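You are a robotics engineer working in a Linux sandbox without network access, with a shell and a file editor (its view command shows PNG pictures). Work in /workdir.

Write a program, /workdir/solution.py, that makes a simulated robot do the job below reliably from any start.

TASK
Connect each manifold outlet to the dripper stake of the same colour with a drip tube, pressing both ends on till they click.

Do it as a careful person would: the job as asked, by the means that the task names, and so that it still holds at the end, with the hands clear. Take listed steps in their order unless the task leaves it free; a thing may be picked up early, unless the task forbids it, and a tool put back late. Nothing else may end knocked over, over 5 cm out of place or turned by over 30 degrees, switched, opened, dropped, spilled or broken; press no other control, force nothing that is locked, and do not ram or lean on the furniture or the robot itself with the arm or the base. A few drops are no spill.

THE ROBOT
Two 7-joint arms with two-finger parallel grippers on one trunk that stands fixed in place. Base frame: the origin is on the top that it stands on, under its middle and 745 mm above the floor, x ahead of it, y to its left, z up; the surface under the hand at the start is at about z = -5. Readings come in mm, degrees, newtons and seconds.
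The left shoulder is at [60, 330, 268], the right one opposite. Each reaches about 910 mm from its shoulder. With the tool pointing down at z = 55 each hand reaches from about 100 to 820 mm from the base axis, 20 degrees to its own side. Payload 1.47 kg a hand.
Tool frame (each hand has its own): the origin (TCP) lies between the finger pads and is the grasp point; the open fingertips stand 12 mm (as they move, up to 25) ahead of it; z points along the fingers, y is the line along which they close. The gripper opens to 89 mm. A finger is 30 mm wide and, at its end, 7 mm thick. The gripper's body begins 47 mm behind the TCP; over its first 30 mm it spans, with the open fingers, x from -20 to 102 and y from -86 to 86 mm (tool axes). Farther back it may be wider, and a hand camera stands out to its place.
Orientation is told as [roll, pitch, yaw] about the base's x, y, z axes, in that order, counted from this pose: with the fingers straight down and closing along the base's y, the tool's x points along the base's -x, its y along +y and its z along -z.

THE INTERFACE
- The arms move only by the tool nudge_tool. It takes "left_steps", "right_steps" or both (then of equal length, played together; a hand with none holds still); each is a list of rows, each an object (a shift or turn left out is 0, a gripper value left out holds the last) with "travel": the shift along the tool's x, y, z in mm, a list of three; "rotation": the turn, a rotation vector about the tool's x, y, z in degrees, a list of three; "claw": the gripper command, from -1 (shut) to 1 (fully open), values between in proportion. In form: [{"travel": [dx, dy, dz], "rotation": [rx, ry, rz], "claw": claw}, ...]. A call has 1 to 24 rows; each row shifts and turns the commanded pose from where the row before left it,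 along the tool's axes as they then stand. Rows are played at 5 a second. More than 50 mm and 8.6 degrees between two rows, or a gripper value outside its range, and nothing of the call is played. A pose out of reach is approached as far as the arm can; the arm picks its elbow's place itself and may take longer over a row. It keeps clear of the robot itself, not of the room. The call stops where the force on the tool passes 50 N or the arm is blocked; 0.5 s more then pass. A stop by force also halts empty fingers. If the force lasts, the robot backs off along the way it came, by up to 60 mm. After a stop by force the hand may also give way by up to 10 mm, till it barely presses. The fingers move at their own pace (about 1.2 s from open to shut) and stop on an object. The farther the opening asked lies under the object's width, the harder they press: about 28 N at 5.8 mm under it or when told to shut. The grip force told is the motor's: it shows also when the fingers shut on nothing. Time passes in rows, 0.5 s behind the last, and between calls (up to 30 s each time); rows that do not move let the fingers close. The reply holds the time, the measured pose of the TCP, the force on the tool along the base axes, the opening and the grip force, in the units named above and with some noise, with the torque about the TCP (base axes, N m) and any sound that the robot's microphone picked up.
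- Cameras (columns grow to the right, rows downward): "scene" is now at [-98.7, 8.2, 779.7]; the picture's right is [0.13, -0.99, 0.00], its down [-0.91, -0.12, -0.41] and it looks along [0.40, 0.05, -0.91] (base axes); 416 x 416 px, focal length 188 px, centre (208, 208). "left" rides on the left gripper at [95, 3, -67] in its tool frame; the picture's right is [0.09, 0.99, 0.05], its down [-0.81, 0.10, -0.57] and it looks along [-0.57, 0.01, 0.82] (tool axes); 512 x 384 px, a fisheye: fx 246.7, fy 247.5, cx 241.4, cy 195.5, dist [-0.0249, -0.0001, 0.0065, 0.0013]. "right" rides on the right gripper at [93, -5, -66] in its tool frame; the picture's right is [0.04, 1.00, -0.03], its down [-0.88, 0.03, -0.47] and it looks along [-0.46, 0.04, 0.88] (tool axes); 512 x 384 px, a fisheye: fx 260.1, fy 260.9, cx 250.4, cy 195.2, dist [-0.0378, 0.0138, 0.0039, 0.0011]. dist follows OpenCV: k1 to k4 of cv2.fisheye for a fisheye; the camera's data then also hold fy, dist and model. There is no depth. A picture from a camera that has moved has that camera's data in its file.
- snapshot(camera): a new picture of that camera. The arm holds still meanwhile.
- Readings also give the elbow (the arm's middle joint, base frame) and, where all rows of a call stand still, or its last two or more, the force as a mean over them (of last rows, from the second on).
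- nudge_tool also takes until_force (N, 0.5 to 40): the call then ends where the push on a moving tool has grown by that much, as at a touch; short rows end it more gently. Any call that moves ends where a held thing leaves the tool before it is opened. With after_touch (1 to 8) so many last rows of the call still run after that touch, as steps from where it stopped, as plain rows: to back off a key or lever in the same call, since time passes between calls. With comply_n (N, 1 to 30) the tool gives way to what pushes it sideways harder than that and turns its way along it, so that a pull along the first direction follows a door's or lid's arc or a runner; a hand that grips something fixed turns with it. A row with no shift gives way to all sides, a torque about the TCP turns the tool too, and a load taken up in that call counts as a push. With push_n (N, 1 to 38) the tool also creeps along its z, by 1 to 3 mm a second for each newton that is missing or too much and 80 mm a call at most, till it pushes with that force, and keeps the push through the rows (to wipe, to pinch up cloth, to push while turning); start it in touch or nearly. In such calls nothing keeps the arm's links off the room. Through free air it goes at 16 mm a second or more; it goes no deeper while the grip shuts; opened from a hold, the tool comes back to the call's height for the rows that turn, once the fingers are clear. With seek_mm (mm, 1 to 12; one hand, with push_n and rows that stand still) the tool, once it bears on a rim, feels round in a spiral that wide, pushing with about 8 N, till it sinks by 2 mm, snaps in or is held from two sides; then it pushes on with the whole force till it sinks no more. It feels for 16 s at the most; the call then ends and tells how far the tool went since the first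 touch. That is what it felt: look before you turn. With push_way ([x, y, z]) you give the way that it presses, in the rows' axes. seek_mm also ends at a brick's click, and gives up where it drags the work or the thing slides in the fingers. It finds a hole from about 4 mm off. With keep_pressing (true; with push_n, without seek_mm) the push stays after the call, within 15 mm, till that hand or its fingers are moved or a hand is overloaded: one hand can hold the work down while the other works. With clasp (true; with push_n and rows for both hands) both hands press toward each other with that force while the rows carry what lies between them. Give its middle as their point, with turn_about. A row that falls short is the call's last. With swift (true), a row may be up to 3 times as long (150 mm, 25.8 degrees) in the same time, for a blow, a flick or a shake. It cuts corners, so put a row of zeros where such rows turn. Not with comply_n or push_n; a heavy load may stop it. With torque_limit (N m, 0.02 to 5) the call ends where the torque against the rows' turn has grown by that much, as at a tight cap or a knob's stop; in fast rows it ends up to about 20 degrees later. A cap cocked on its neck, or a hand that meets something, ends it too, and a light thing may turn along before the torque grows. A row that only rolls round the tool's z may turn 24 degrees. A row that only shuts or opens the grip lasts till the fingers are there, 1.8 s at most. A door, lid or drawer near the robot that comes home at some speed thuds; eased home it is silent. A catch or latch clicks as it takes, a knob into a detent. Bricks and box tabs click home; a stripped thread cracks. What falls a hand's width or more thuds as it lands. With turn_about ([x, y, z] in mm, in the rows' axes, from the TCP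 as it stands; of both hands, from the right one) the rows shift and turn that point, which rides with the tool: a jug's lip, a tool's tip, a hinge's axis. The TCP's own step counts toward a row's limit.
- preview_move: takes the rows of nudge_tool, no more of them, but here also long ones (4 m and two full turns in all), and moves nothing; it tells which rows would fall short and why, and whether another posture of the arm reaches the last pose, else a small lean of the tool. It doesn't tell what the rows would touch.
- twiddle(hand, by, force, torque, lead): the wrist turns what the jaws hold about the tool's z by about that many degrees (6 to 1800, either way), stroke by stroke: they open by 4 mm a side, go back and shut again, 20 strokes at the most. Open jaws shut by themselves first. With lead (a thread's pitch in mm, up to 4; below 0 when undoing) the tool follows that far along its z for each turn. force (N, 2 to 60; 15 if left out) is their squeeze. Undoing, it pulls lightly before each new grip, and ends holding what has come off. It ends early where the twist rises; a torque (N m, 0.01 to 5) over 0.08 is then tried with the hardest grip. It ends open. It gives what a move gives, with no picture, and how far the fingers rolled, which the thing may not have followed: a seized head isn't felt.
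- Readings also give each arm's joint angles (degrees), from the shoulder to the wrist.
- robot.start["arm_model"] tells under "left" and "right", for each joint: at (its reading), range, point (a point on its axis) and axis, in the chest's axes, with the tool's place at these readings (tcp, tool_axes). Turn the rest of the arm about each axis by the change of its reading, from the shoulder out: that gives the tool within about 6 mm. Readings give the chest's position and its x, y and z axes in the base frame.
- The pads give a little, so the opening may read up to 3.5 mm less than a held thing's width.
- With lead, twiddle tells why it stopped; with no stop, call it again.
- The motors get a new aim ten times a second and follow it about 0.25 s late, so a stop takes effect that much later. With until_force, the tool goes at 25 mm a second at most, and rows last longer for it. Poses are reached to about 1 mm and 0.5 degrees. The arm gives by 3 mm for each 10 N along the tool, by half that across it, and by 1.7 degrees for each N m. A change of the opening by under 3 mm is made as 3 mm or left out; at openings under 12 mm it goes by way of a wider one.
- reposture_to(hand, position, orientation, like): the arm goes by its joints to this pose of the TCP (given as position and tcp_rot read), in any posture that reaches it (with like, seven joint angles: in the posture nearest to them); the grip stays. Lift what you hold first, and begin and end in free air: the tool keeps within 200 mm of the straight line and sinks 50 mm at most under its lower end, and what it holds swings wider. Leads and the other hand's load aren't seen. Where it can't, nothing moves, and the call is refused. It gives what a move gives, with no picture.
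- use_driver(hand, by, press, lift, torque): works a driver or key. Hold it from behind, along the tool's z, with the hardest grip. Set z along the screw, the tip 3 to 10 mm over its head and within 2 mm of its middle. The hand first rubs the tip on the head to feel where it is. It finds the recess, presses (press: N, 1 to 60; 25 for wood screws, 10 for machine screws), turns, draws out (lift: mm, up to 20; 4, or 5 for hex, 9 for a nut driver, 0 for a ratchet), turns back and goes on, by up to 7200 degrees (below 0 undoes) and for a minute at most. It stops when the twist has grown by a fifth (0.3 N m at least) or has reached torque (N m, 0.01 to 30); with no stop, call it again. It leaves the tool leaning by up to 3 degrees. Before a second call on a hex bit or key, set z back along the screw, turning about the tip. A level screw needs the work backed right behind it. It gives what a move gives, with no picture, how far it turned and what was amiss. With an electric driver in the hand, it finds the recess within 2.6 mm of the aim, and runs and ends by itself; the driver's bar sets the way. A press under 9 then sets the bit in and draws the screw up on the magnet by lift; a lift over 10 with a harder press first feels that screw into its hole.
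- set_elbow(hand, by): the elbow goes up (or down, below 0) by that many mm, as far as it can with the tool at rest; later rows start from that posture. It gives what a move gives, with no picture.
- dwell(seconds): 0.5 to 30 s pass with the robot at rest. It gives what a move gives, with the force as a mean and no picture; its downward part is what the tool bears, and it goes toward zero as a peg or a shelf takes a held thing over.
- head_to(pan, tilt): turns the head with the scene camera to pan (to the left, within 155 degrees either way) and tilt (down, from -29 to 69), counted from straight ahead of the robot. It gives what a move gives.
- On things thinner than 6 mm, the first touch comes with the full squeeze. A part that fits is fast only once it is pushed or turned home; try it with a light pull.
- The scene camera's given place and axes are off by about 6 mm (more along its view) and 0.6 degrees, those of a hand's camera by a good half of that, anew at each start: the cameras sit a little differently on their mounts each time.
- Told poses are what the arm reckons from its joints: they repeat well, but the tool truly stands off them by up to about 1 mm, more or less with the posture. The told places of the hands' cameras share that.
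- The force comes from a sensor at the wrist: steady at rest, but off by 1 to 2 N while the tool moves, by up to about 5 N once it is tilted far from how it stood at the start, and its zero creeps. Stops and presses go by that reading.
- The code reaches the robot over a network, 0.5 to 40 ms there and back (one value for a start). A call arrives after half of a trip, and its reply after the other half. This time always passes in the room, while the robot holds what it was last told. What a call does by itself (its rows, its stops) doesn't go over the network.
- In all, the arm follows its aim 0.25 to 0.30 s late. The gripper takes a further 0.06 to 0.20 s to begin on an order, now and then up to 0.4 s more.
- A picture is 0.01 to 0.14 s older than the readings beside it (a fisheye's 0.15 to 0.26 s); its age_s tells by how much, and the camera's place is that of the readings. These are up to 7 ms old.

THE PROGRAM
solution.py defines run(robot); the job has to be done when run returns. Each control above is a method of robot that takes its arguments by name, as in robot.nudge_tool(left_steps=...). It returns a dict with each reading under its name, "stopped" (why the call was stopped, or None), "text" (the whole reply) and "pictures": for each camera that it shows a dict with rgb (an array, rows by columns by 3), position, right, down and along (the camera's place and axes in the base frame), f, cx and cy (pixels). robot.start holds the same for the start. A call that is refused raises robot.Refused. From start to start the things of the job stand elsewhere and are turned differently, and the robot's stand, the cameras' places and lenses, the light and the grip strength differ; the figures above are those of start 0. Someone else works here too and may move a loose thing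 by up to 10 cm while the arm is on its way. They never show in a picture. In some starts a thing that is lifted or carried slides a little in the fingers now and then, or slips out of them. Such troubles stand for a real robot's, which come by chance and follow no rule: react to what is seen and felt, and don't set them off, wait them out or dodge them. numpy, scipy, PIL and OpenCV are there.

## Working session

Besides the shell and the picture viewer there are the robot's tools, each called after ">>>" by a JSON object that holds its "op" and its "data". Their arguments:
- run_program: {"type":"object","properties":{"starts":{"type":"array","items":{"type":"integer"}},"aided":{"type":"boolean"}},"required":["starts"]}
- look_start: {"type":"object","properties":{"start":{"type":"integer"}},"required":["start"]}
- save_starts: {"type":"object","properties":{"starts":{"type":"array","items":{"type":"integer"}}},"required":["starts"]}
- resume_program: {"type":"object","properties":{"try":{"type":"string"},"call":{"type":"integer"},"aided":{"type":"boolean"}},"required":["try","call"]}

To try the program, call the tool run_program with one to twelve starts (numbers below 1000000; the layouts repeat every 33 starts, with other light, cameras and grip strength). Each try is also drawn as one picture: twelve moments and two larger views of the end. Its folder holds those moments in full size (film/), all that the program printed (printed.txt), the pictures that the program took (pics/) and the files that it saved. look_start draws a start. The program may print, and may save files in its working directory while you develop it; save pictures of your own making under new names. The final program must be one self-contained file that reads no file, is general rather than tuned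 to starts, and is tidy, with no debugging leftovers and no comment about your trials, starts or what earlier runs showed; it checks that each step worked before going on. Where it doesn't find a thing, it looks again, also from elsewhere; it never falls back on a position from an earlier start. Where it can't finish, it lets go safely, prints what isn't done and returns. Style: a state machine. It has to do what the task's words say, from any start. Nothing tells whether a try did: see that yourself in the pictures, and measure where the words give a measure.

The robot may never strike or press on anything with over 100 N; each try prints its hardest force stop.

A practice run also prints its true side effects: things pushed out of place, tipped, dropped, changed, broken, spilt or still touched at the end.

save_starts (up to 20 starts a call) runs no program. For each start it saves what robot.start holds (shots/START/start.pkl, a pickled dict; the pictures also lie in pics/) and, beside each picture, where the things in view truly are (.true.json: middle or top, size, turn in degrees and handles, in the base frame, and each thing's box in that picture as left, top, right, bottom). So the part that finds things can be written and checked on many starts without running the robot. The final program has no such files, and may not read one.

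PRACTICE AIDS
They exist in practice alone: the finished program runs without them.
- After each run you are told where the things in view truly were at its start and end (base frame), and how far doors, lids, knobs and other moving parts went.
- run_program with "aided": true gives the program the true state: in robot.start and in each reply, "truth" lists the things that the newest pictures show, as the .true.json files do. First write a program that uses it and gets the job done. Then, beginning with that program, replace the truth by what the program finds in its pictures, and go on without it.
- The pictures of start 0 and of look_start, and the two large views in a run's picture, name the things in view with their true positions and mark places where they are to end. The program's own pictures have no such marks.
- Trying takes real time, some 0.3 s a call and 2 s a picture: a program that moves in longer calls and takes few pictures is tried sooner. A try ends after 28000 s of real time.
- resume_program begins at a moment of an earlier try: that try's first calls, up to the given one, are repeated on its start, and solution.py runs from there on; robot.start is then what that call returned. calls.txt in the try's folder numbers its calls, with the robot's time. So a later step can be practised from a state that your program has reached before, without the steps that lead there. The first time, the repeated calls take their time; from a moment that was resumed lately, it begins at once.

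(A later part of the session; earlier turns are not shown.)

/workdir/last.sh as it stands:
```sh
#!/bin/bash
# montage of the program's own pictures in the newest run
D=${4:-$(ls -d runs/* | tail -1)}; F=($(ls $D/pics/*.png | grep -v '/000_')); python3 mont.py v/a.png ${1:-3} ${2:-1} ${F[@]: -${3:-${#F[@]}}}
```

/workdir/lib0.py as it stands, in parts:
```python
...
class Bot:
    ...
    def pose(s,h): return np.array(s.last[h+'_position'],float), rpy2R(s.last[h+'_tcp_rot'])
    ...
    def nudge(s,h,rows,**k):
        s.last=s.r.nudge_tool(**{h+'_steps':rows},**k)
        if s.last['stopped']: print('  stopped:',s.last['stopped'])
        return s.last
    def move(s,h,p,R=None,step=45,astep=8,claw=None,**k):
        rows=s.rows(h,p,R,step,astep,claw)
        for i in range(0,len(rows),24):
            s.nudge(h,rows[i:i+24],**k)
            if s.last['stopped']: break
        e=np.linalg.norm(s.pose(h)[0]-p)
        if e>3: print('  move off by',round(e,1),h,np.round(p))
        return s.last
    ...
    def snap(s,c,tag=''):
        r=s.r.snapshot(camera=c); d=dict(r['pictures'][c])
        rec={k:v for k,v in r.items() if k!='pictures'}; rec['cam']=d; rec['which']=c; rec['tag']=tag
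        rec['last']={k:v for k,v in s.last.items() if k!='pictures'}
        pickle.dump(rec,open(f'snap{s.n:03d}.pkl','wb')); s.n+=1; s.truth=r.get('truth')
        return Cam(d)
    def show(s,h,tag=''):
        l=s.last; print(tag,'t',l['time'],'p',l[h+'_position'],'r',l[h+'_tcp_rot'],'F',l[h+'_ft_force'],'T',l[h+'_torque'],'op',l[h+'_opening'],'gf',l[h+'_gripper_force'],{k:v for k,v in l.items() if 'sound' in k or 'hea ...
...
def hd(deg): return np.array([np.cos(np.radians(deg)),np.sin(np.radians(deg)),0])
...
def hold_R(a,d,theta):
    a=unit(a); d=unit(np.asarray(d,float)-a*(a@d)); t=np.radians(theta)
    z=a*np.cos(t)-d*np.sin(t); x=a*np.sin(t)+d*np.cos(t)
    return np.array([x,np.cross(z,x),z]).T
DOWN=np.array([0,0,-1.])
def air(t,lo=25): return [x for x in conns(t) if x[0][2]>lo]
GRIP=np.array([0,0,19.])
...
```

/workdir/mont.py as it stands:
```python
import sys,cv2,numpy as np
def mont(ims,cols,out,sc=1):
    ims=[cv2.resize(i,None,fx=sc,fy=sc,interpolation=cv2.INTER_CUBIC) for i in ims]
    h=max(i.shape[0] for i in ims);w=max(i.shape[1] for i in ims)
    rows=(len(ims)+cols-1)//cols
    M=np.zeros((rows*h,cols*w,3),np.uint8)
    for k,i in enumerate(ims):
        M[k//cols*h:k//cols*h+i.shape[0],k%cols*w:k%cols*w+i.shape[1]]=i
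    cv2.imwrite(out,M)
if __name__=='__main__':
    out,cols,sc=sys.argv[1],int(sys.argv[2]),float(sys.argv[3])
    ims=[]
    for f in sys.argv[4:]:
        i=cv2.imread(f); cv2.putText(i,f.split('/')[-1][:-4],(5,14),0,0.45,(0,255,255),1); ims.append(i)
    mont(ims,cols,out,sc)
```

View /workdir/v/a.png

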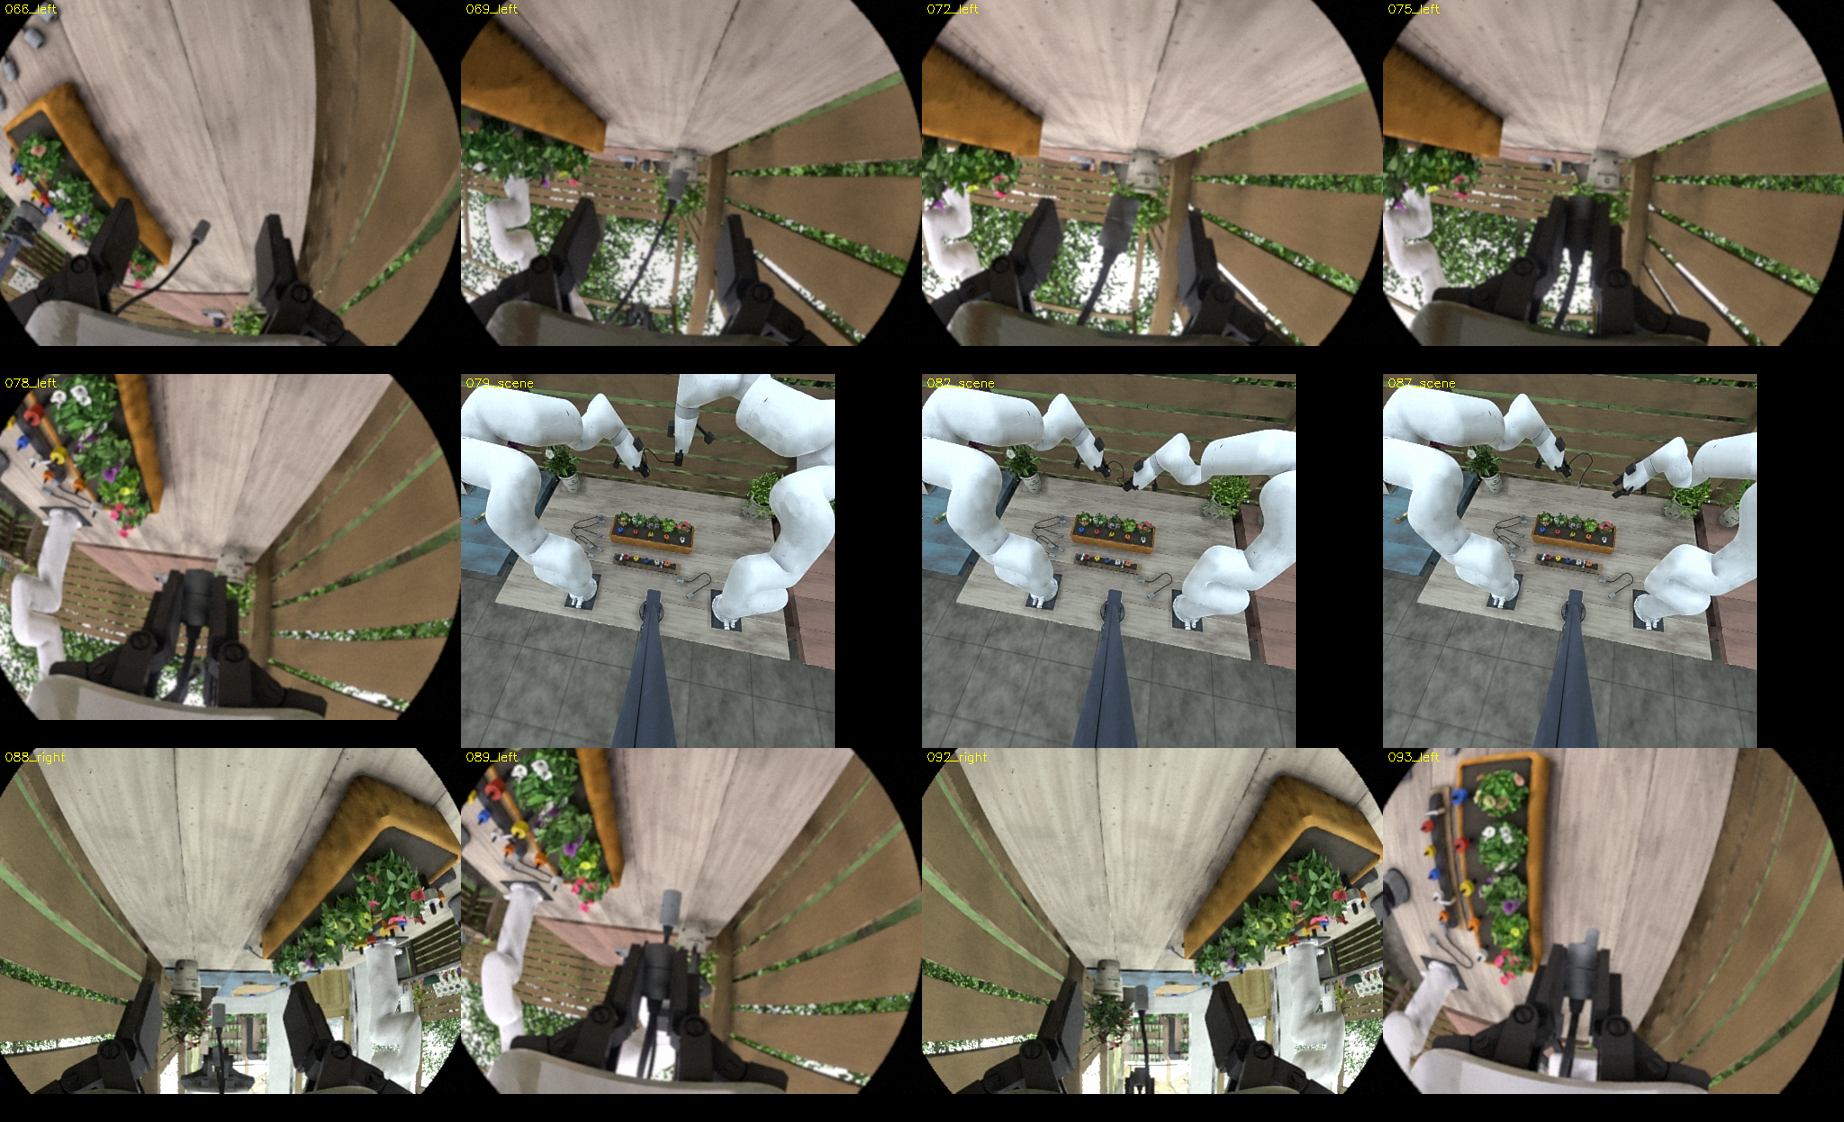

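```bash
cd /workdir; cat > e5.py <<'E'
def run(robot):
    b=Bot(robot); h='left'
    R=hold_R(DOWN,hd(105),35); top=np.array([345.8,119.8,92.5])
    at=lambda gap: top+[0,0,15+gap]-R@GRIP
    b.move('right',[500,-200,300],hold_R(DOWN,hd(-90),20))
    b.move(h,at(170),R,step=25); b.move(h,at(60),R,step=25); b.snap(h)
    b.move('right',[330,-60,200],hold_R(DOWN,hd(-90),30))
    b.move(h,at(16),R,step=15); robot.dwell(seconds=.5); b.snap(h); b.snap('right'); print(air(b.truth))
    for i in range(24):
        r=b.nudge(h,[{'travel':(R.T@DOWN*1.0).tolist()}]); b.show(h,str(15-i))
        if abs(r['left_ft_force'][2])>36: break
    print(r.keys()); print(r['text'][-200:])
    b.snap(h); b.snap('right'); print(air(b.truth))
E
cat lib0.py e5.py > solution.py; tail -1 runs/007_start0/calls.txt
```

```text
79 79.9 s snapshot
```

>>> {"op": "resume_program", "data": {"try": "007_start0", "call": 79, "aided": true}}

```text
start 0: the program ran to its end; ended at 108 s after 35 calls; force stops 0; side effects: drip tube a is still touched; picture: runs/008_start0/film.png
truly, at the start (base frame, mm): drip tube middle [296.0, 395.0, -1.0]; tube connector middle [236.0, 340.0, 3.0], turned 162.0 degrees; tube connector middle [275.0, 305.0, 3.0], turned 150.0 degrees; drip tube middle [353.0, 426.0, 2.0]; tube connector middle [287.0, 363.0, 4.0], turned -43.0 degrees; tube connector middle [357.0, 331.0, 3.0], turned -13.0 degrees; drip tube middle [423.0, 426.0, -1.0]; tube connector middle [439.0, 339.0, 3.0], turned 129.0 degrees; tube connector middle [479.0, 358.0, 3.0], turned 65.0 degrees; drip tube middle [171.0, -215.0, -1.0]; tube connector middle [97.0, -169.0, 3.0], turned -144.0 degrees; tube connector middle [160.0, -122.0, 3.0], turned 0.0 degrees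; drip tube middle [255.0, -307.0, -1.0]; tube connector middle [288.0, -222.0, 3.0], turned 140.0 degrees; tube connector middle [336.0, -266.0, 3.0], turned -42.0 degrees
truly, at the end (base frame, mm): drip tube middle [296.0, 395.0, -1.0]; tube connector middle [236.0, 340.0, 3.0], turned 162.0 degrees; tube connector middle [275.0, 305.0, 3.0], turned 150.0 degrees; tube connector middle [287.0, 363.0, 4.0], turned -43.0 degrees; drip tube middle [171.0, -215.0, -1.0]; tube connector middle [97.0, -169.0, 3.0], turned -144.0 degrees; tube connector middle [160.0, -122.0, 3.0], turned 0.0 degrees; drip tube middle [363.0, 52.0, 173.0]; tube connector middle [349.0, 115.0, 120.0], turned -147.0 degrees; tube connector middle [362.0, 67.0, 78.0], turned -161.0 degrees
 t 97.4 p [342.7, 130.4, 134.9] r [0.0, -35.2, -74.9] F [-8.4, 3.4, 16.3] T [0.01, 0.15, -0.04] op 16.4 gf 27.9 {}
5 t 98.2 p [342.8, 130.4, 134.8] r [0.0, -35.2, -74.9] F [-9.9, 4.0, 18.9] T [-0.02, 0.16, -0.04] op 16.4 gf 28.7 {}
4 t 98.9 p [342.8, 130.4, 134.8] r [0.0, -35.3, -74.9] F [-11.3, 3.9, 21.5] T [0.04, 0.2, -0.04] op 16.4 gf 27.8 {}
3 t 99.6 p [342.8, 130.4, 134.8] r [0.2, -35.4, -75.0] F [-10.3, 5.1, 22.7] T [-0.05, 0.17, -0.06] op 16.4 gf 27.9 {}
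2 t 100.4 p [342.8, 130.2, 134.7] r [0.3, -35.4, -75.1] F [-11.2, 4.7, 25.3] T [0.04, 0.18, -0.07] op 16.4 gf 28.4 {}
1 t 101.1 p [343.0, 130.1, 134.6] r [0.1, -35.5, -75.3] F [-11.0, 2.7, 26.1] T [-0.08, 0.16, -0.04] op 16.4 gf 27.8 {}
0 t 101.8 p [343.0, 129.6, 134.6] r [0.1, -35.6, -75.5] F [-12.1, 2.9, 28.7] T [0.0, 0.21, -0.12] op 16.4 gf 28.1 {}
-1 t 102.6 p [343.0, 129.4, 134.5] r [0.1, -35.6, -75.5] F [-12.1, 2.5, 28.3] T [-0.02, 0.18, -0.08] op 16.4 gf 27.7 {}
-2 t 103.3 p [343.5, 128.8, 133.7] r [0.2, -35.7, -75.6] F [-12.2, 0.5, 29.3] T [-0.08, 0.17, -0.1] op 16.4 gf 28.1 {}
-3 t 104.0 p [344.1, 127.7, 133.1] r [0.2, -35.8, -75.6] F [-11.9, -0.8, 29.7] T [-0.16, 0.18, -0.11] op 16.8 gf 27.5 {}
-4 t 104.8 p [344.2, 127.5, 132.8] r [0.4, -36.0, -75.7] F [-11.2, -3.1, 30.3] T [-0.16, 0.17, -0.09] op 16.8 gf 28.0 {}
-5 t 105.6 p [344.5, 127.1, 131.9] r [0.4, -36.0, -75.7] F [-10.0, -4.1, 30.1] T [-0.17, 0.18, -0.13] op 16.8 gf 27.9 {}
-6 t 106.3 p [345.6, 126.7, 130.5] r [0.5, -36.0, -75.6] F [-7.3, -4.2, 27.7] T [-0.13, 0.07, -0.06] op 16.8 gf 28.1 {}
-7 t 107.0 p [346.2, 126.9, 129.1] r [0.7, -36.0, -75.8] F [-4.7, -4.6, 26.6] T [-0.11, 0.08, -0.07] op 16.8 gf 27.6 {}
-8 t 107.8 p [346.3, 126.9, 128.9] r [0.7, -36.0, -75.8] F [-4.5, -4.8, 27.0] T [-0.12, 0.08, -0.06] op 16.8 gf 27.8 {}
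dict_keys(['stopped', 'text', 'time', 'left_position', 'left_tcp_rot', 'left_ft_force', 'left_torque', 'left_opening', 'left_gripper_force', 'left_joint angles', 'left_elbow', 'right_position', 'right_tcp_rot', 'right_ft_force', 'right_torque', 'right_opening', 'right_gripper_force', 'right_joint angles', 'right_elbow', "left joints allow a turn about the tool's z of", 'chest position', 'chest axes', 'head pan, tilt', 'truth', 'pictures'])
 joints allow a turn about the tool's z of: [340.0, -100.0]
chest position: [-0.2, 0.1, 268.1]
chest axes: [[1.0, 0.0, 0.0003], [0.0, 1.0, 0.0001], [-0.0003, -0.0001, 1.0]]
head pan, tilt: [7.6, 66.0]
[([349.0, 115.0, 120.0], -147.0, 20), ([362.0, 67.0, 78.0], -161.0, 20)]
```

```bash
cd /workdir; ./last.sh 3 1.2 5; head -8 runs/008*/printed.txt
```

```text
[([345.0, 119.0, 127.0], -155.0, 3), ([361.0, 71.0, 78.0], -162.0, 10)]
15 t 90.7 p [342.3, 130.2, 137.6] r [0.0, -34.9, -74.8] F [0.3, -0.1, -0.3] T [0.02, 0.03, -0.01] op 16.4 gf 28.2 {}
14 t 91.6 p [342.1, 130.3, 136.4] r [0.0, -34.9, -74.8] F [0.2, -0.1, -0.2] T [0.03, 0.03, 0.01] op 16.4 gf 27.7 {}
13 t 92.3 p [342.2, 130.2, 136.0] r [0.0, -34.9, -74.8] F [0.0, -0.1, 0.2] T [0.05, 0.01, 0.01] op 16.4 gf 28.1 {}
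12 t 93.0 p [342.5, 130.4, 134.9] r [0.0, -34.9, -74.8] F [0.0, -0.2, 0.1] T [0.05, -0.01, 0.02] op 16.4 gf 27.9 {}
11 t 93.8 p [342.6, 130.3, 134.9] r [0.0, -35.0, -74.8] F [-1.2, 0.4, 2.9] T [0.02, 0.03, 0.0] op 16.4 gf 28.1 {}
10 t 94.5 p [342.6, 130.3, 134.9] r [0.0, -35.0, -74.9] F [-2.4, 1.0, 5.4] T [0.02, 0.08, -0.02] op 16.4 gf 28.4 {}
9 t 95.2 p [342.6, 130.4, 134.9] r [0.0, -35.1, -74.9] F [-4.2, 1.6, 8.2] T [0.02, 0.07, -0.01] op 16.4 gf 28.0 {}
```

View /workdir/v/a.png

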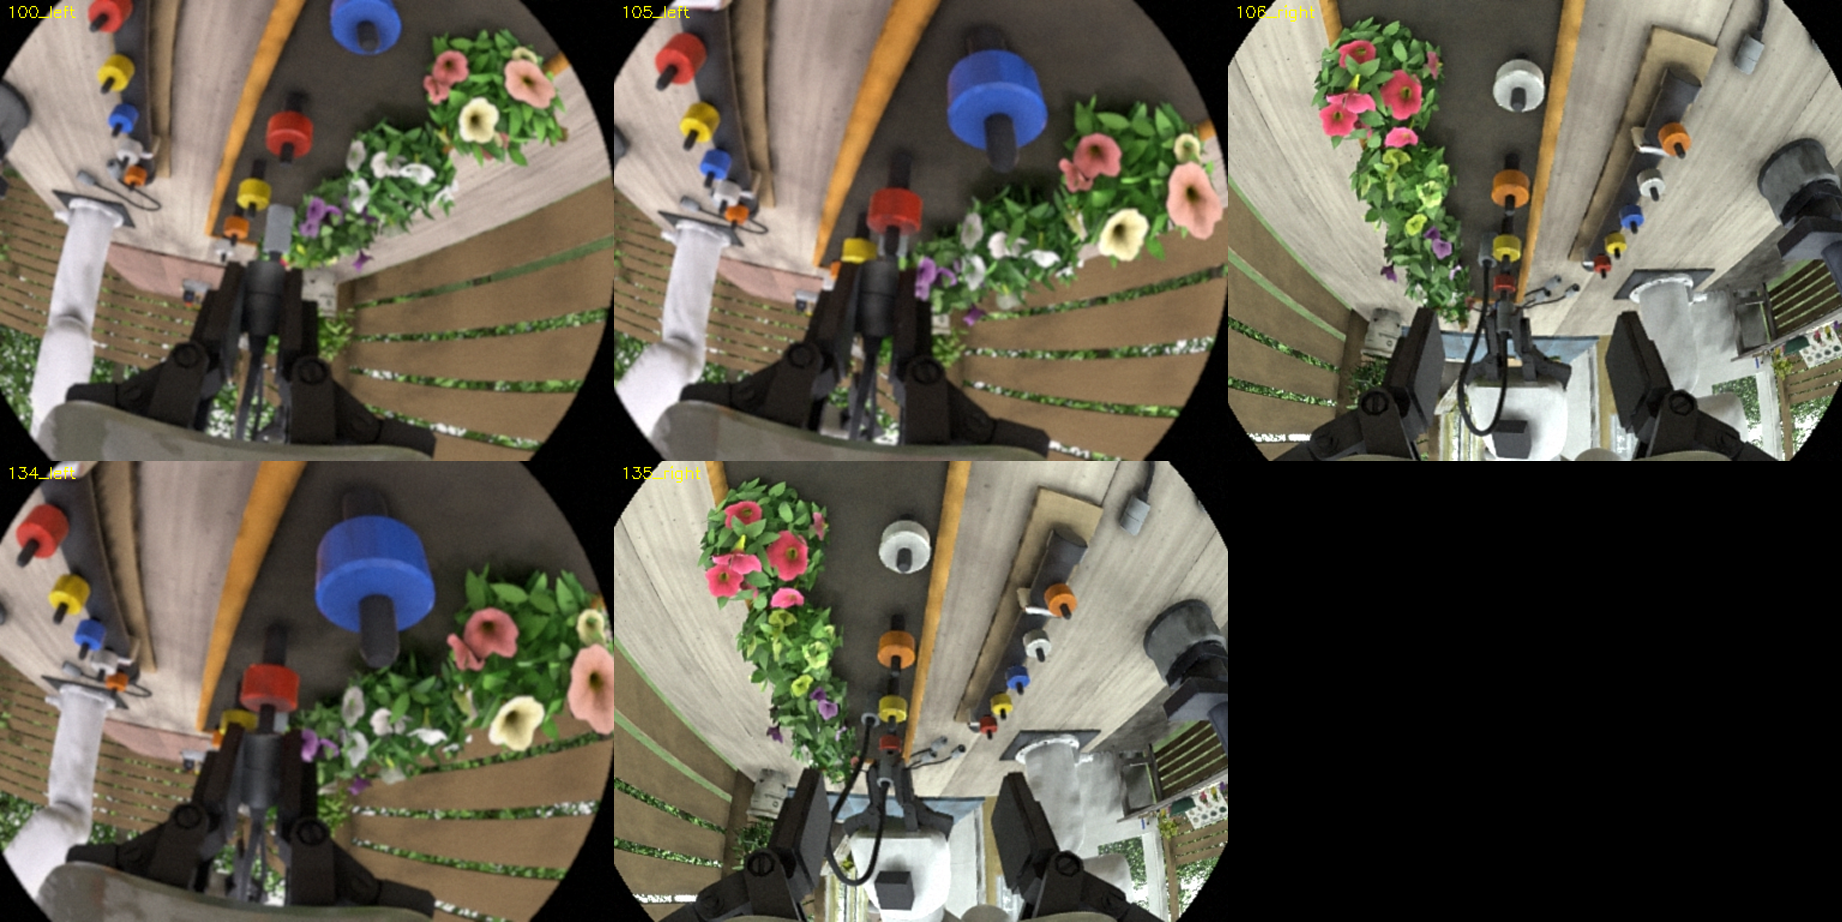

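```bash
cd /workdir; sed -n 84,90p runs/008_start0/calls.txt; cat > e6.py <<'E'
def run(robot):
    b=Bot(robot); h='left'
    R=hold_R(DOWN,hd(105),35); top=np.array([350.2,121,92.5])
    at=lambda gap: top+[0,0,15+gap]-R@GRIP
    b.move(h,at(16),R,step=15); robot.dwell(seconds=.5); b.snap(h); print(air(b.truth))
    for i in range(26):
        r=b.nudge(h,[{'travel':(R.T@DOWN*1.0).tolist()}]); b.show(h,str(15-i))
        if abs(r['left_ft_force'][2])>(12 if i<11 else 30): break
    b.snap(h); b.snap('right'); print(air(b.truth))
E
cat lib0.py e6.py > solution.py
```

```text
84 87.8 s nudge_tool
85 88.9 s nudge_tool
86 89.9 s dwell
87 89.9 s snapshot
88 89.9 s snapshot
89 90.7 s nudge_tool
90 91.6 s nudge_tool
```

>>> {"op": "resume_program", "data": {"try": "008_start0", "call": 88, "aided": true}}

```text
start 0: the program ran to its end; ended at 99 s after 15 calls; force stops 0; side effects: drip tube a is still touched; picture: runs/009_start0/film.png
truly, at the start (base frame, mm): drip tube middle [296.0, 395.0, -1.0]; tube connector middle [236.0, 340.0, 3.0], turned 162.0 degrees; tube connector middle [275.0, 305.0, 3.0], turned 150.0 degrees; drip tube middle [353.0, 426.0, 2.0]; tube connector middle [287.0, 363.0, 4.0], turned -43.0 degrees; tube connector middle [357.0, 331.0, 3.0], turned -13.0 degrees; drip tube middle [423.0, 426.0, -1.0]; tube connector middle [439.0, 339.0, 3.0], turned 129.0 degrees; tube connector middle [479.0, 358.0, 3.0], turned 65.0 degrees; drip tube middle [171.0, -215.0, -1.0]; tube connector middle [97.0, -169.0, 3.0], turned -144.0 degrees; tube connector middle [160.0, -122.0, 3.0], turned 0.0 degrees; drip tube middle [255.0, -307.0, -1.0]; tube connector middle [288.0, -222.0, 3.0], turned 140.0 degrees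; tube connector middle [336.0, -266.0, 3.0], turned -42.0 degrees
truly, at the end (base frame, mm): drip tube middle [296.0, 395.0, -1.0]; tube connector middle [236.0, 340.0, 3.0], turned 162.0 degrees; tube connector middle [275.0, 305.0, 3.0], turned 150.0 degrees; tube connector middle [287.0, 363.0, 4.0], turned -43.0 degrees; drip tube middle [171.0, -215.0, -1.0]; tube connector middle [97.0, -169.0, 3.0], turned -144.0 degrees; tube connector middle [160.0, -122.0, 3.0], turned 0.0 degrees; drip tube middle [358.0, 70.0, 179.0]; tube connector middle [350.0, 120.0, 123.0], turned -157.0 degrees; tube connector middle [360.0, 73.0, 78.0], turned -163.0 degrees
[([350.0, 120.0, 127.0], -157.0, 1), ([360.0, 73.0, 78.0], -163.0, 11)]
15 t 92.7 p [347.7, 130.3, 138.3] r [0.3, -35.0, -75.5] F [-0.1, -0.2, -0.1] T [0.04, -0.02, 0.02] op 16.8 gf 28.0 {}
14 t 93.4 p [347.8, 130.2, 137.0] r [0.2, -35.0, -75.5] F [-0.1, 0.0, 0.1] T [0.04, -0.01, 0.02] op 16.8 gf 28.0 {}
13 t 94.2 p [347.7, 130.2, 137.0] r [0.3, -35.0, -75.5] F [0.0, -0.2, 0.1] T [0.06, 0.01, 0.01] op 16.8 gf 28.0 {}
12 t 94.9 p [347.4, 130.1, 136.0] r [0.3, -35.0, -75.5] F [0.0, 0.3, 0.1] T [0.0, 0.0, 0.0] op 16.8 gf 27.3 {}
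11 t 95.6 p [347.6, 130.2, 135.2] r [0.3, -35.0, -75.5] F [0.1, -0.1, 0.6] T [0.05, 0.01, 0.01] op 16.8 gf 28.0 {}
10 t 96.3 p [347.3, 130.2, 135.2] r [0.4, -35.1, -75.6] F [1.6, 0.3, 2.6] T [0.04, -0.03, 0.02] op 16.8 gf 27.7 {}
9 t 97.1 p [347.4, 130.2, 135.2] r [0.3, -35.1, -75.6] F [-1.0, 0.8, 6.5] T [0.02, 0.08, -0.02] op 16.8 gf 28.1 {}
8 t 97.8 p [347.5, 130.2, 135.2] r [0.2, -35.1, -75.6] F [-2.7, 1.2, 9.0] T [0.02, 0.08, 0.0] op 16.8 gf 28.1 {}
7 t 98.5 p [347.5, 130.2, 135.2] r [0.2, -35.1, -75.6] F [-3.7, 1.9, 11.8] T [0.0, 0.17, -0.05] op 16.8 gf 27.8 {}
6 t 99.3 p [347.5, 130.3, 135.2] r [0.1, -35.2, -75.6] F [-5.4, 2.1, 14.6] T [0.04, 0.19, -0.03] op 16.8 gf 28.1 {}
[([350.0, 120.0, 123.0], -157.0, 1), ([360.0, 73.0, 78.0], -163.0, 11)]
```

```bash
cd /workdir; head -8 runs/009*/printed.txt
```

```text
[([350.0, 120.0, 127.0], -157.0, 1), ([360.0, 73.0, 78.0], -163.0, 11)]
15 t 92.7 p [347.7, 130.3, 138.3] r [0.3, -35.0, -75.5] F [-0.1, -0.2, -0.1] T [0.04, -0.02, 0.02] op 16.8 gf 28.0 {}
14 t 93.4 p [347.8, 130.2, 137.0] r [0.2, -35.0, -75.5] F [-0.1, 0.0, 0.1] T [0.04, -0.01, 0.02] op 16.8 gf 28.0 {}
13 t 94.2 p [347.7, 130.2, 137.0] r [0.3, -35.0, -75.5] F [0.0, -0.2, 0.1] T [0.06, 0.01, 0.01] op 16.8 gf 28.0 {}
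12 t 94.9 p [347.4, 130.1, 136.0] r [0.3, -35.0, -75.5] F [0.0, 0.3, 0.1] T [0.0, 0.0, 0.0] op 16.8 gf 27.3 {}
11 t 95.6 p [347.6, 130.2, 135.2] r [0.3, -35.0, -75.5] F [0.1, -0.1, 0.6] T [0.05, 0.01, 0.01] op 16.8 gf 28.0 {}
10 t 96.3 p [347.3, 130.2, 135.2] r [0.4, -35.1, -75.6] F [1.6, 0.3, 2.6] T [0.04, -0.03, 0.02] op 16.8 gf 27.7 {}
9 t 97.1 p [347.4, 130.2, 135.2] r [0.3, -35.1, -75.6] F [-1.0, 0.8, 6.5] T [0.02, 0.08, -0.02] op 16.8 gf 28.1 {}
```

```bash
cd /workdir; cat > e6.py <<'E'
def run(robot):
    b=Bot(robot); h='left'
    R=hold_R(DOWN,hd(105),35); top=np.array([350.2,121,92.5])
    at=lambda gap: top+[0,0,15+gap]-R@GRIP
    b.move(h,at(13),R,step=15); b.show(h)
    r=b.nudge(h,[{}]*2,push_n=20,seek_mm=5,push_way=(R.T@DOWN).tolist()); b.show(h); print(r['text'][-700:])
    b.snap(h); b.snap('right'); print(air(b.truth))
E
cat lib0.py e6.py > solution.py
```

```text
(no output)
```

>>> {"op": "resume_program", "data": {"try": "008_start0", "call": 88, "aided": true}}

```text
start 0: the program ran to its end; ended at 96 s after 4 calls; force stops 0; side effects: drip tube a is still touched; picture: runs/010_start0/film.png
truly, at the start (base frame, mm): drip tube middle [296.0, 395.0, -1.0]; tube connector middle [236.0, 340.0, 3.0], turned 162.0 degrees; tube connector middle [275.0, 305.0, 3.0], turned 150.0 degrees; drip tube middle [353.0, 426.0, 2.0]; tube connector middle [287.0, 363.0, 4.0], turned -43.0 degrees; tube connector middle [357.0, 331.0, 3.0], turned -13.0 degrees; drip tube middle [423.0, 426.0, -1.0]; tube connector middle [439.0, 339.0, 3.0], turned 129.0 degrees; tube connector middle [479.0, 358.0, 3.0], turned 65.0 degrees; drip tube middle [171.0, -215.0, -1.0]; tube connector middle [97.0, -169.0, 3.0], turned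 -144.0 degrees; tube connector middle [160.0, -122.0, 3.0], turned 0.0 degrees; drip tube middle [255.0, -307.0, -1.0]; tube connector middle [288.0, -222.0, 3.0], turned 140.0 degrees; tube connector middle [336.0, -266.0, 3.0], turned -42.0 degrees
truly, at the end (base frame, mm): drip tube middle [296.0, 395.0, -1.0]; tube connector middle [236.0, 340.0, 3.0], turned 162.0 degrees; tube connector middle [275.0, 305.0, 3.0], turned 150.0 degrees; tube connector middle [287.0, 363.0, 4.0], turned -43.0 degrees; drip tube middle [171.0, -215.0, -1.0]; tube connector middle [97.0, -169.0, 3.0], turned -144.0 degrees; tube connector middle [160.0, -122.0, 3.0], turned 0.0 degrees; drip tube middle [358.0, 78.0, 177.0]; tube connector middle [348.0, 124.0, 116.0], turned -158.0 degrees; tube connector middle [360.0, 75.0, 78.0], turned -163.0 degrees
 t 90.2 p [347.4, 131.1, 136.6] r [0.3, -35.0, -75.5] F [0.3, 0.0, 0.1] T [0.03, 0.04, -0.02] op 16.8 gf 28.2 {}
  stopped: stopped in row 2 (left hand): it sank and bears again, or is held from two sides; the commanded pose is now the measured one
 t 95.8 p [345.5, 134.8, 127.5] r [-1.1, -36.7, -75.7] F [0.3, -0.2, 0.6] T [0.03, 0.0, 0.01] op 16.4 gf 28.2 {}
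1]
right_position: [330.5, -59.4, 200.1]
right_tcp_rot: [-0.1, -29.9, 90.1]
right_ft_force: [0.2, -0.1, 0.1]
right_mean force: [0.27, 0.02, -0.11]
right_torque: [0.0, 0.04, 0.02]
right_opening: 70.5
right_gripper_force: 0.1
right_joint angles: [-9.0, -33.4, 39.5, 150.5, 59.5, 57.2, 83.3]
right_elbow: [-61.1, -276.8, 534.9]
left joints allow a turn about the tool's z of: [340.0, -100.0]
the left tool went since the first touch: [-1.8, 3.5, -7.5]
chest position: [-0.1, 0.1, 268.1]
chest axes: [[1.0, 0.0, 0.0], [0.0, 1.0, 0.0], [0.0, 0.0, 1.0]]
head pan, tilt: [7.6, 66.0]
stopped in row 2 (left hand): it sank and bears again, or is held from two sides; the commanded pose is now the measured one
[([348.0, 124.0, 116.0], -158.0, 2), ([360.0, 75.0, 78.0], -163.0, 7)]
```

```bash
cd /workdir; cat > e6.py <<'E'
def run(robot):
    b=Bot(robot); h='left'
    for i in range(24):
        p,R=b.pose(h); F=np.array(b.last['left_ft_force']); 
        dF=np.array([F[0]*.7,F[1]*.7,-3.5])
        r=b.nudge(h,[{'travel':(np.array([.15,.15,.3])*(R.T@dF)).tolist()}]); b.show(h,str(i))
        if abs(r['left_ft_force'][2])>40 or 'heard' in r['text']: break
    print(r['text'][-100:], [k for k in r if 'hear' in k])
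    b.snap(h); b.snap('right'); print(air(b.truth))
E
cat lib0.py e6.py > solution.py
```

```text
(no output)
```

>>> {"op": "resume_program", "data": {"try": "010_start0", "call": 92, "aided": true}}

```text
start 0: the program ran to its end; ended at 110 s after 21 calls; force stops 0; side effects: drip tube a is still touched; picture: runs/011_start0/film.png
truly, at the start (base frame, mm): drip tube middle [296.0, 395.0, -1.0]; tube connector middle [236.0, 340.0, 3.0], turned 162.0 degrees; tube connector middle [275.0, 305.0, 3.0], turned 150.0 degrees; drip tube middle [353.0, 426.0, 2.0]; tube connector middle [287.0, 363.0, 4.0], turned -43.0 degrees; tube connector middle [357.0, 331.0, 3.0], turned -13.0 degrees; drip tube middle [423.0, 426.0, -1.0]; tube connector middle [439.0, 339.0, 3.0], turned 129.0 degrees; tube connector middle [479.0, 358.0, 3.0], turned 65.0 degrees; drip tube middle [171.0, -215.0, -1.0]; tube connector middle [97.0, -169.0, 3.0], turned -144.0 degrees; tube connector middle [160.0, -122.0, 3.0], turned 0.0 degrees; drip tube middle [255.0, -307.0, -1.0]; tube connector middle [288.0, -222.0, 3.0], turned 140.0 degrees; tube connector middle [336.0, -266.0, 3.0], turned -42.0 degrees
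truly, at the end (base frame, mm): drip tube middle [296.0, 395.0, -1.0]; tube connector middle [236.0, 340.0, 3.0], turned 162.0 degrees; tube connector middle [275.0, 305.0, 3.0], turned 150.0 degrees; tube connector middle [287.0, 363.0, 4.0], turned -43.0 degrees; drip tube middle [171.0, -215.0, -1.0]; tube connector middle [97.0, -169.0, 3.0], turned -144.0 degrees; tube connector middle [160.0, -122.0, 3.0], turned 0.0 degrees; drip tube middle [356.0, 80.0, 176.0]; tube connector middle [348.0, 124.0, 112.0], turned -157.0 degrees; tube connector middle [359.0, 75.0, 77.0], turned -163.0 degrees
0 t 96.5 p [345.5, 135.0, 127.4] r [-1.1, -36.7, -75.7] F [-1.3, 0.3, 3.5] T [0.05, 0.01, 0.01] op 16.4 gf 27.8 {}
1 t 97.2 p [345.5, 135.0, 127.4] r [-1.1, -36.7, -75.7] F [-2.6, 1.2, 5.7] T [-0.02, 0.03, -0.01] op 16.4 gf 27.7 {}
2 t 98.0 p [345.6, 135.1, 127.4] r [-1.2, -36.8, -75.7] F [-2.5, 0.7, 6.0] T [0.05, 0.07, -0.01] op 16.4 gf 27.3 {}
3 t 98.7 p [345.6, 135.0, 127.4] r [-1.2, -36.7, -75.7] F [-4.5, 3.9, 10.0] T [0.09, 0.15, -0.05] op 16.4 gf 27.4 {}
4 t 99.5 p [345.5, 135.1, 127.4] r [-1.1, -36.9, -75.7] F [-3.0, 2.2, 10.0] T [0.0, 0.07, -0.03] op 16.4 gf 28.2 {}
5 t 100.2 p [345.5, 135.1, 127.3] r [-1.1, -36.9, -75.7] F [-4.5, 2.4, 12.6] T [0.0, 0.05, 0.0] op 16.4 gf 27.8 {}
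6 t 100.9 p [345.5, 135.1, 127.3] r [-1.1, -37.0, -75.7] F [-4.1, 2.6, 12.4] T [-0.02, 0.09, -0.04] op 16.4 gf 27.7 {}
7 t 101.6 p [345.4, 135.1, 127.3] r [-0.9, -37.0, -75.7] F [-3.5, 3.2, 14.0] T [-0.03, 0.05, -0.01] op 16.4 gf 28.3 {}
8 t 102.4 p [345.4, 135.1, 127.3] r [-0.9, -37.0, -75.7] F [-3.6, 3.0, 13.9] T [-0.02, 0.05, -0.01] op 16.4 gf 28.0 {}
9 t 103.1 p [345.4, 135.2, 127.3] r [-0.9, -37.2, -75.9] F [-3.6, 1.1, 15.5] T [-0.08, 0.07, -0.02] op 16.4 gf 28.0 {}
10 t 103.8 p [345.3, 135.2, 127.2] r [-0.7, -37.3, -76.0] F [-2.7, 1.4, 16.8] T [-0.11, 0.07, -0.03] op 16.4 gf 28.0 {}
11 t 104.6 p [345.3, 135.3, 127.2] r [-0.7, -37.3, -76.0] F [-4.3, 1.9, 19.5] T [-0.11, 0.05, -0.01] op 16.4 gf 28.1 {}
12 t 105.3 p [345.3, 135.3, 127.2] r [-0.7, -37.3, -76.0] F [-4.0, 1.8, 19.6] T [-0.09, 0.08, -0.02] op 16.4 gf 28.1 {}
13 t 106.0 p [345.2, 135.3, 127.1] r [-0.5, -37.4, -76.0] F [-3.2, 2.3, 20.7] T [-0.13, 0.05, -0.03] op 16.4 gf 28.0 {}
14 t 106.8 p [345.3, 135.3, 126.9] r [-0.5, -37.5, -76.0] F [-4.1, 2.6, 22.7] T [-0.12, 0.07, -0.03] op 16.4 gf 28.0 {}
15 t 107.5 p [345.3, 135.3, 126.9] r [-0.5, -37.5, -76.0] F [-4.0, 2.7, 23.0] T [-0.1, 0.09, -0.04] op 16.4 gf 28.4 {}
16 t 108.2 p [345.2, 135.3, 126.6] r [-0.4, -37.6, -76.0] F [-3.7, 3.3, 24.6] T [-0.15, 0.05, -0.03] op 16.4 gf 28.0 {}
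17 t 109.0 p [345.2, 135.4, 126.6] r [-0.3, -37.7, -76.1] F [-2.9, 0.8, 24.2] T [-0.18, 0.04, -0.02] op 16.4 gf 28.2 {}
18 t 109.7 p [345.1, 135.3, 122.8] r [-0.3, -37.6, -76.0] F [0.8, -0.6, 16.4] T [-0.16, -0.07, 0.02] op 16.4 gf 27.7 {'heard': 'snap'}
, 0.0, 0.0002], [0.0, 1.0, 0.0001], [-0.0002, -0.0001, 1.0]]
head pan, tilt: [7.6, 66.0]
heard: snap ['heard']
[([348.0, 124.0, 112.0], -157.0, 1), ([359.0, 75.0, 77.0], -163.0, 6)]
```

```bash
cd /workdir; cat > e6.py <<'E'
def run(robot):
    b=Bot(robot); h='left'
    def step(dz):
        p,R=b.pose(h); F=np.array(b.last['left_ft_force']); 
        dF=np.array([F[0]*.7,F[1]*.7,dz])
        return b.nudge(h,[{'travel':(np.array([.15,.15,.3])*(R.T@dF)).tolist()}])
    for i in range(10):
        r=step(-7); b.show(h,str(i))
        if r['left_ft_force'][2]>42: break
    print(air(b.truth))
    for i in range(22):
        r=step(8); b.show(h,str(i))
        if r['left_ft_force'][2]<-40 or 'heard' in r: break
    print(air(b.truth))
E
cat lib0.py e6.py > solution.py
```

```text
(no output)
```

>>> {"op": "resume_program", "data": {"try": "011_start0", "call": 113, "aided": true}}

```text
start 0: the program crashed; ended at 117 s after 10 calls; force stops 1, the hardest at 75 N; side effects: drip tube a is still touched; picture: runs/012_start0/film.png
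truly, at the start (base frame, mm): drip tube middle [296.0, 395.0, -1.0]; tube connector middle [236.0, 340.0, 3.0], turned 162.0 degrees; tube connector middle [275.0, 305.0, 3.0], turned 150.0 degrees; drip tube middle [353.0, 426.0, 2.0]; tube connector middle [287.0, 363.0, 4.0], turned -43.0 degrees; tube connector middle [357.0, 331.0, 3.0], turned -13.0 degrees; drip tube middle [423.0, 426.0, -1.0]; tube connector middle [439.0, 339.0, 3.0], turned 129.0 degrees; tube connector middle [479.0, 358.0, 3.0], turned 65.0 degrees; drip tube middle [171.0, -215.0, -1.0]; tube connector middle [97.0, -169.0, 3.0], turned -144.0 degrees; tube connector middle [160.0, -122.0, 3.0], turned 0.0 degrees; drip tube middle [255.0, -307.0, -1.0]; tube connector middle [288.0, -222.0, 3.0], turned 140.0 degrees; tube connector middle [336.0, -266.0, 3.0], turned -42.0 degrees
truly, at the end (base frame, mm): drip tube middle [296.0, 395.0, -1.0]; tube connector middle [236.0, 340.0, 3.0], turned 162.0 degrees; tube connector middle [275.0, 305.0, 3.0], turned 150.0 degrees; tube connector middle [287.0, 363.0, 4.0], turned -43.0 degrees; drip tube middle [171.0, -215.0, -1.0]; tube connector middle [97.0, -169.0, 3.0], turned -144.0 degrees; tube connector middle [160.0, -122.0, 3.0], turned 0.0 degrees; drip tube middle [354.0, 80.0, 176.0]; tube connector middle [347.0, 124.0, 111.0], turned -157.0 degrees; tube connector middle [359.0, 75.0, 77.0], turned -163.0 degrees
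0 t 110.5 p [345.0, 135.3, 122.5] r [-0.2, -37.5, -76.0] F [-2.0, 2.7, 21.9] T [-0.07, -0.04, 0.0] op 16.4 gf 27.8 {}
1 t 111.2 p [345.0, 135.3, 122.4] r [-0.2, -37.6, -76.1] F [-3.4, 4.0, 24.9] T [-0.16, -0.01, -0.06] op 16.4 gf 27.9 {}
2 t 111.9 p [344.9, 135.3, 122.3] r [0.0, -37.7, -76.2] F [-4.0, 5.0, 29.6] T [-0.09, -0.01, -0.05] op 16.4 gf 27.4 {}
3 t 112.7 p [344.9, 135.3, 122.3] r [0.0, -37.8, -76.3] F [-4.7, 3.1, 31.4] T [-0.17, -0.02, -0.02] op 16.4 gf 27.5 {}
4 t 113.4 p [344.9, 135.3, 122.2] r [0.0, -37.9, -76.4] F [-6.2, 3.6, 34.3] T [-0.21, 0.01, -0.04] op 16.4 gf 28.6 {}
5 t 114.1 p [345.1, 135.3, 122.2] r [0.1, -38.2, -76.4] F [-5.9, 4.9, 38.2] T [-0.29, 0.04, -0.11] op 16.4 gf 28.0 {}
  stopped: stopped in row 1 (left hand): the force on the tool passed its limit at 75 N (the readings are from after the stop); the commanded pose is now the measured one
6 t 115.1 p [345.1, 135.4, 119.4] r [0.0, -37.8, -76.4] F [-0.4, 0.0, 1.6] T [0.23, 0.01, 0.02] op 16.4 gf 28.0 {}
7 t 115.8 p [345.1, 135.4, 119.4] r [0.0, -37.9, -76.4] F [-4.2, 3.7, 7.9] T [0.17, 0.06, -0.01] op 16.4 gf 27.9 {}
8 t 116.5 p [345.1, 135.5, 119.4] r [0.0, -38.0, -76.4] F [-4.8, 1.8, 10.1] T [0.15, 0.12, 0.01] op 16.4 gf 28.0 {}
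9 t 117.3 p [345.1, 135.5, 119.4] r [0.0, -38.0, -76.4] F [-6.1, 5.3, 15.5] T [0.19, 0.18, -0.02] op 16.4 gf 27.3 {}
Traceback (most recent call last):
  File "solution.py", line 117, in run
    print(air(b.truth))
              ^^^^^^^
AttributeError: 'Bot' object has no attribute 'truth'
```

```bash
cd /workdir; head -14 runs/012*/printed.txt
```

```text
0 t 110.5 p [345.0, 135.3, 122.5] r [-0.2, -37.5, -76.0] F [-2.0, 2.7, 21.9] T [-0.07, -0.04, 0.0] op 16.4 gf 27.8 {}
1 t 111.2 p [345.0, 135.3, 122.4] r [-0.2, -37.6, -76.1] F [-3.4, 4.0, 24.9] T [-0.16, -0.01, -0.06] op 16.4 gf 27.9 {}
2 t 111.9 p [344.9, 135.3, 122.3] r [0.0, -37.7, -76.2] F [-4.0, 5.0, 29.6] T [-0.09, -0.01, -0.05] op 16.4 gf 27.4 {}
3 t 112.7 p [344.9, 135.3, 122.3] r [0.0, -37.8, -76.3] F [-4.7, 3.1, 31.4] T [-0.17, -0.02, -0.02] op 16.4 gf 27.5 {}
4 t 113.4 p [344.9, 135.3, 122.2] r [0.0, -37.9, -76.4] F [-6.2, 3.6, 34.3] T [-0.21, 0.01, -0.04] op 16.4 gf 28.6 {}
5 t 114.1 p [345.1, 135.3, 122.2] r [0.1, -38.2, -76.4] F [-5.9, 4.9, 38.2] T [-0.29, 0.04, -0.11] op 16.4 gf 28.0 {}
  stopped: stopped in row 1 (left hand): the force on the tool passed its limit at 75 N (the readings are from after the stop); the commanded pose is now the measured one
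6 t 115.1 p [345.1, 135.4, 119.4] r [0.0, -37.8, -76.4] F [-0.4, 0.0, 1.6] T [0.23, 0.01, 0.02] op 16.4 gf 28.0 {}
7 t 115.8 p [345.1, 135.4, 119.4] r [0.0, -37.9, -76.4] F [-4.2, 3.7, 7.9] T [0.17, 0.06, -0.01] op 16.4 gf 27.9 {}
8 t 116.5 p [345.1, 135.5, 119.4] r [0.0, -38.0, -76.4] F [-4.8, 1.8, 10.1] T [0.15, 0.12, 0.01] op 16.4 gf 28.0 {}
9 t 117.3 p [345.1, 135.5, 119.4] r [0.0, -38.0, -76.4] F [-6.1, 5.3, 15.5] T [0.19, 0.18, -0.02] op 16.4 gf 27.3 {}
Traceback (most recent call last):
```

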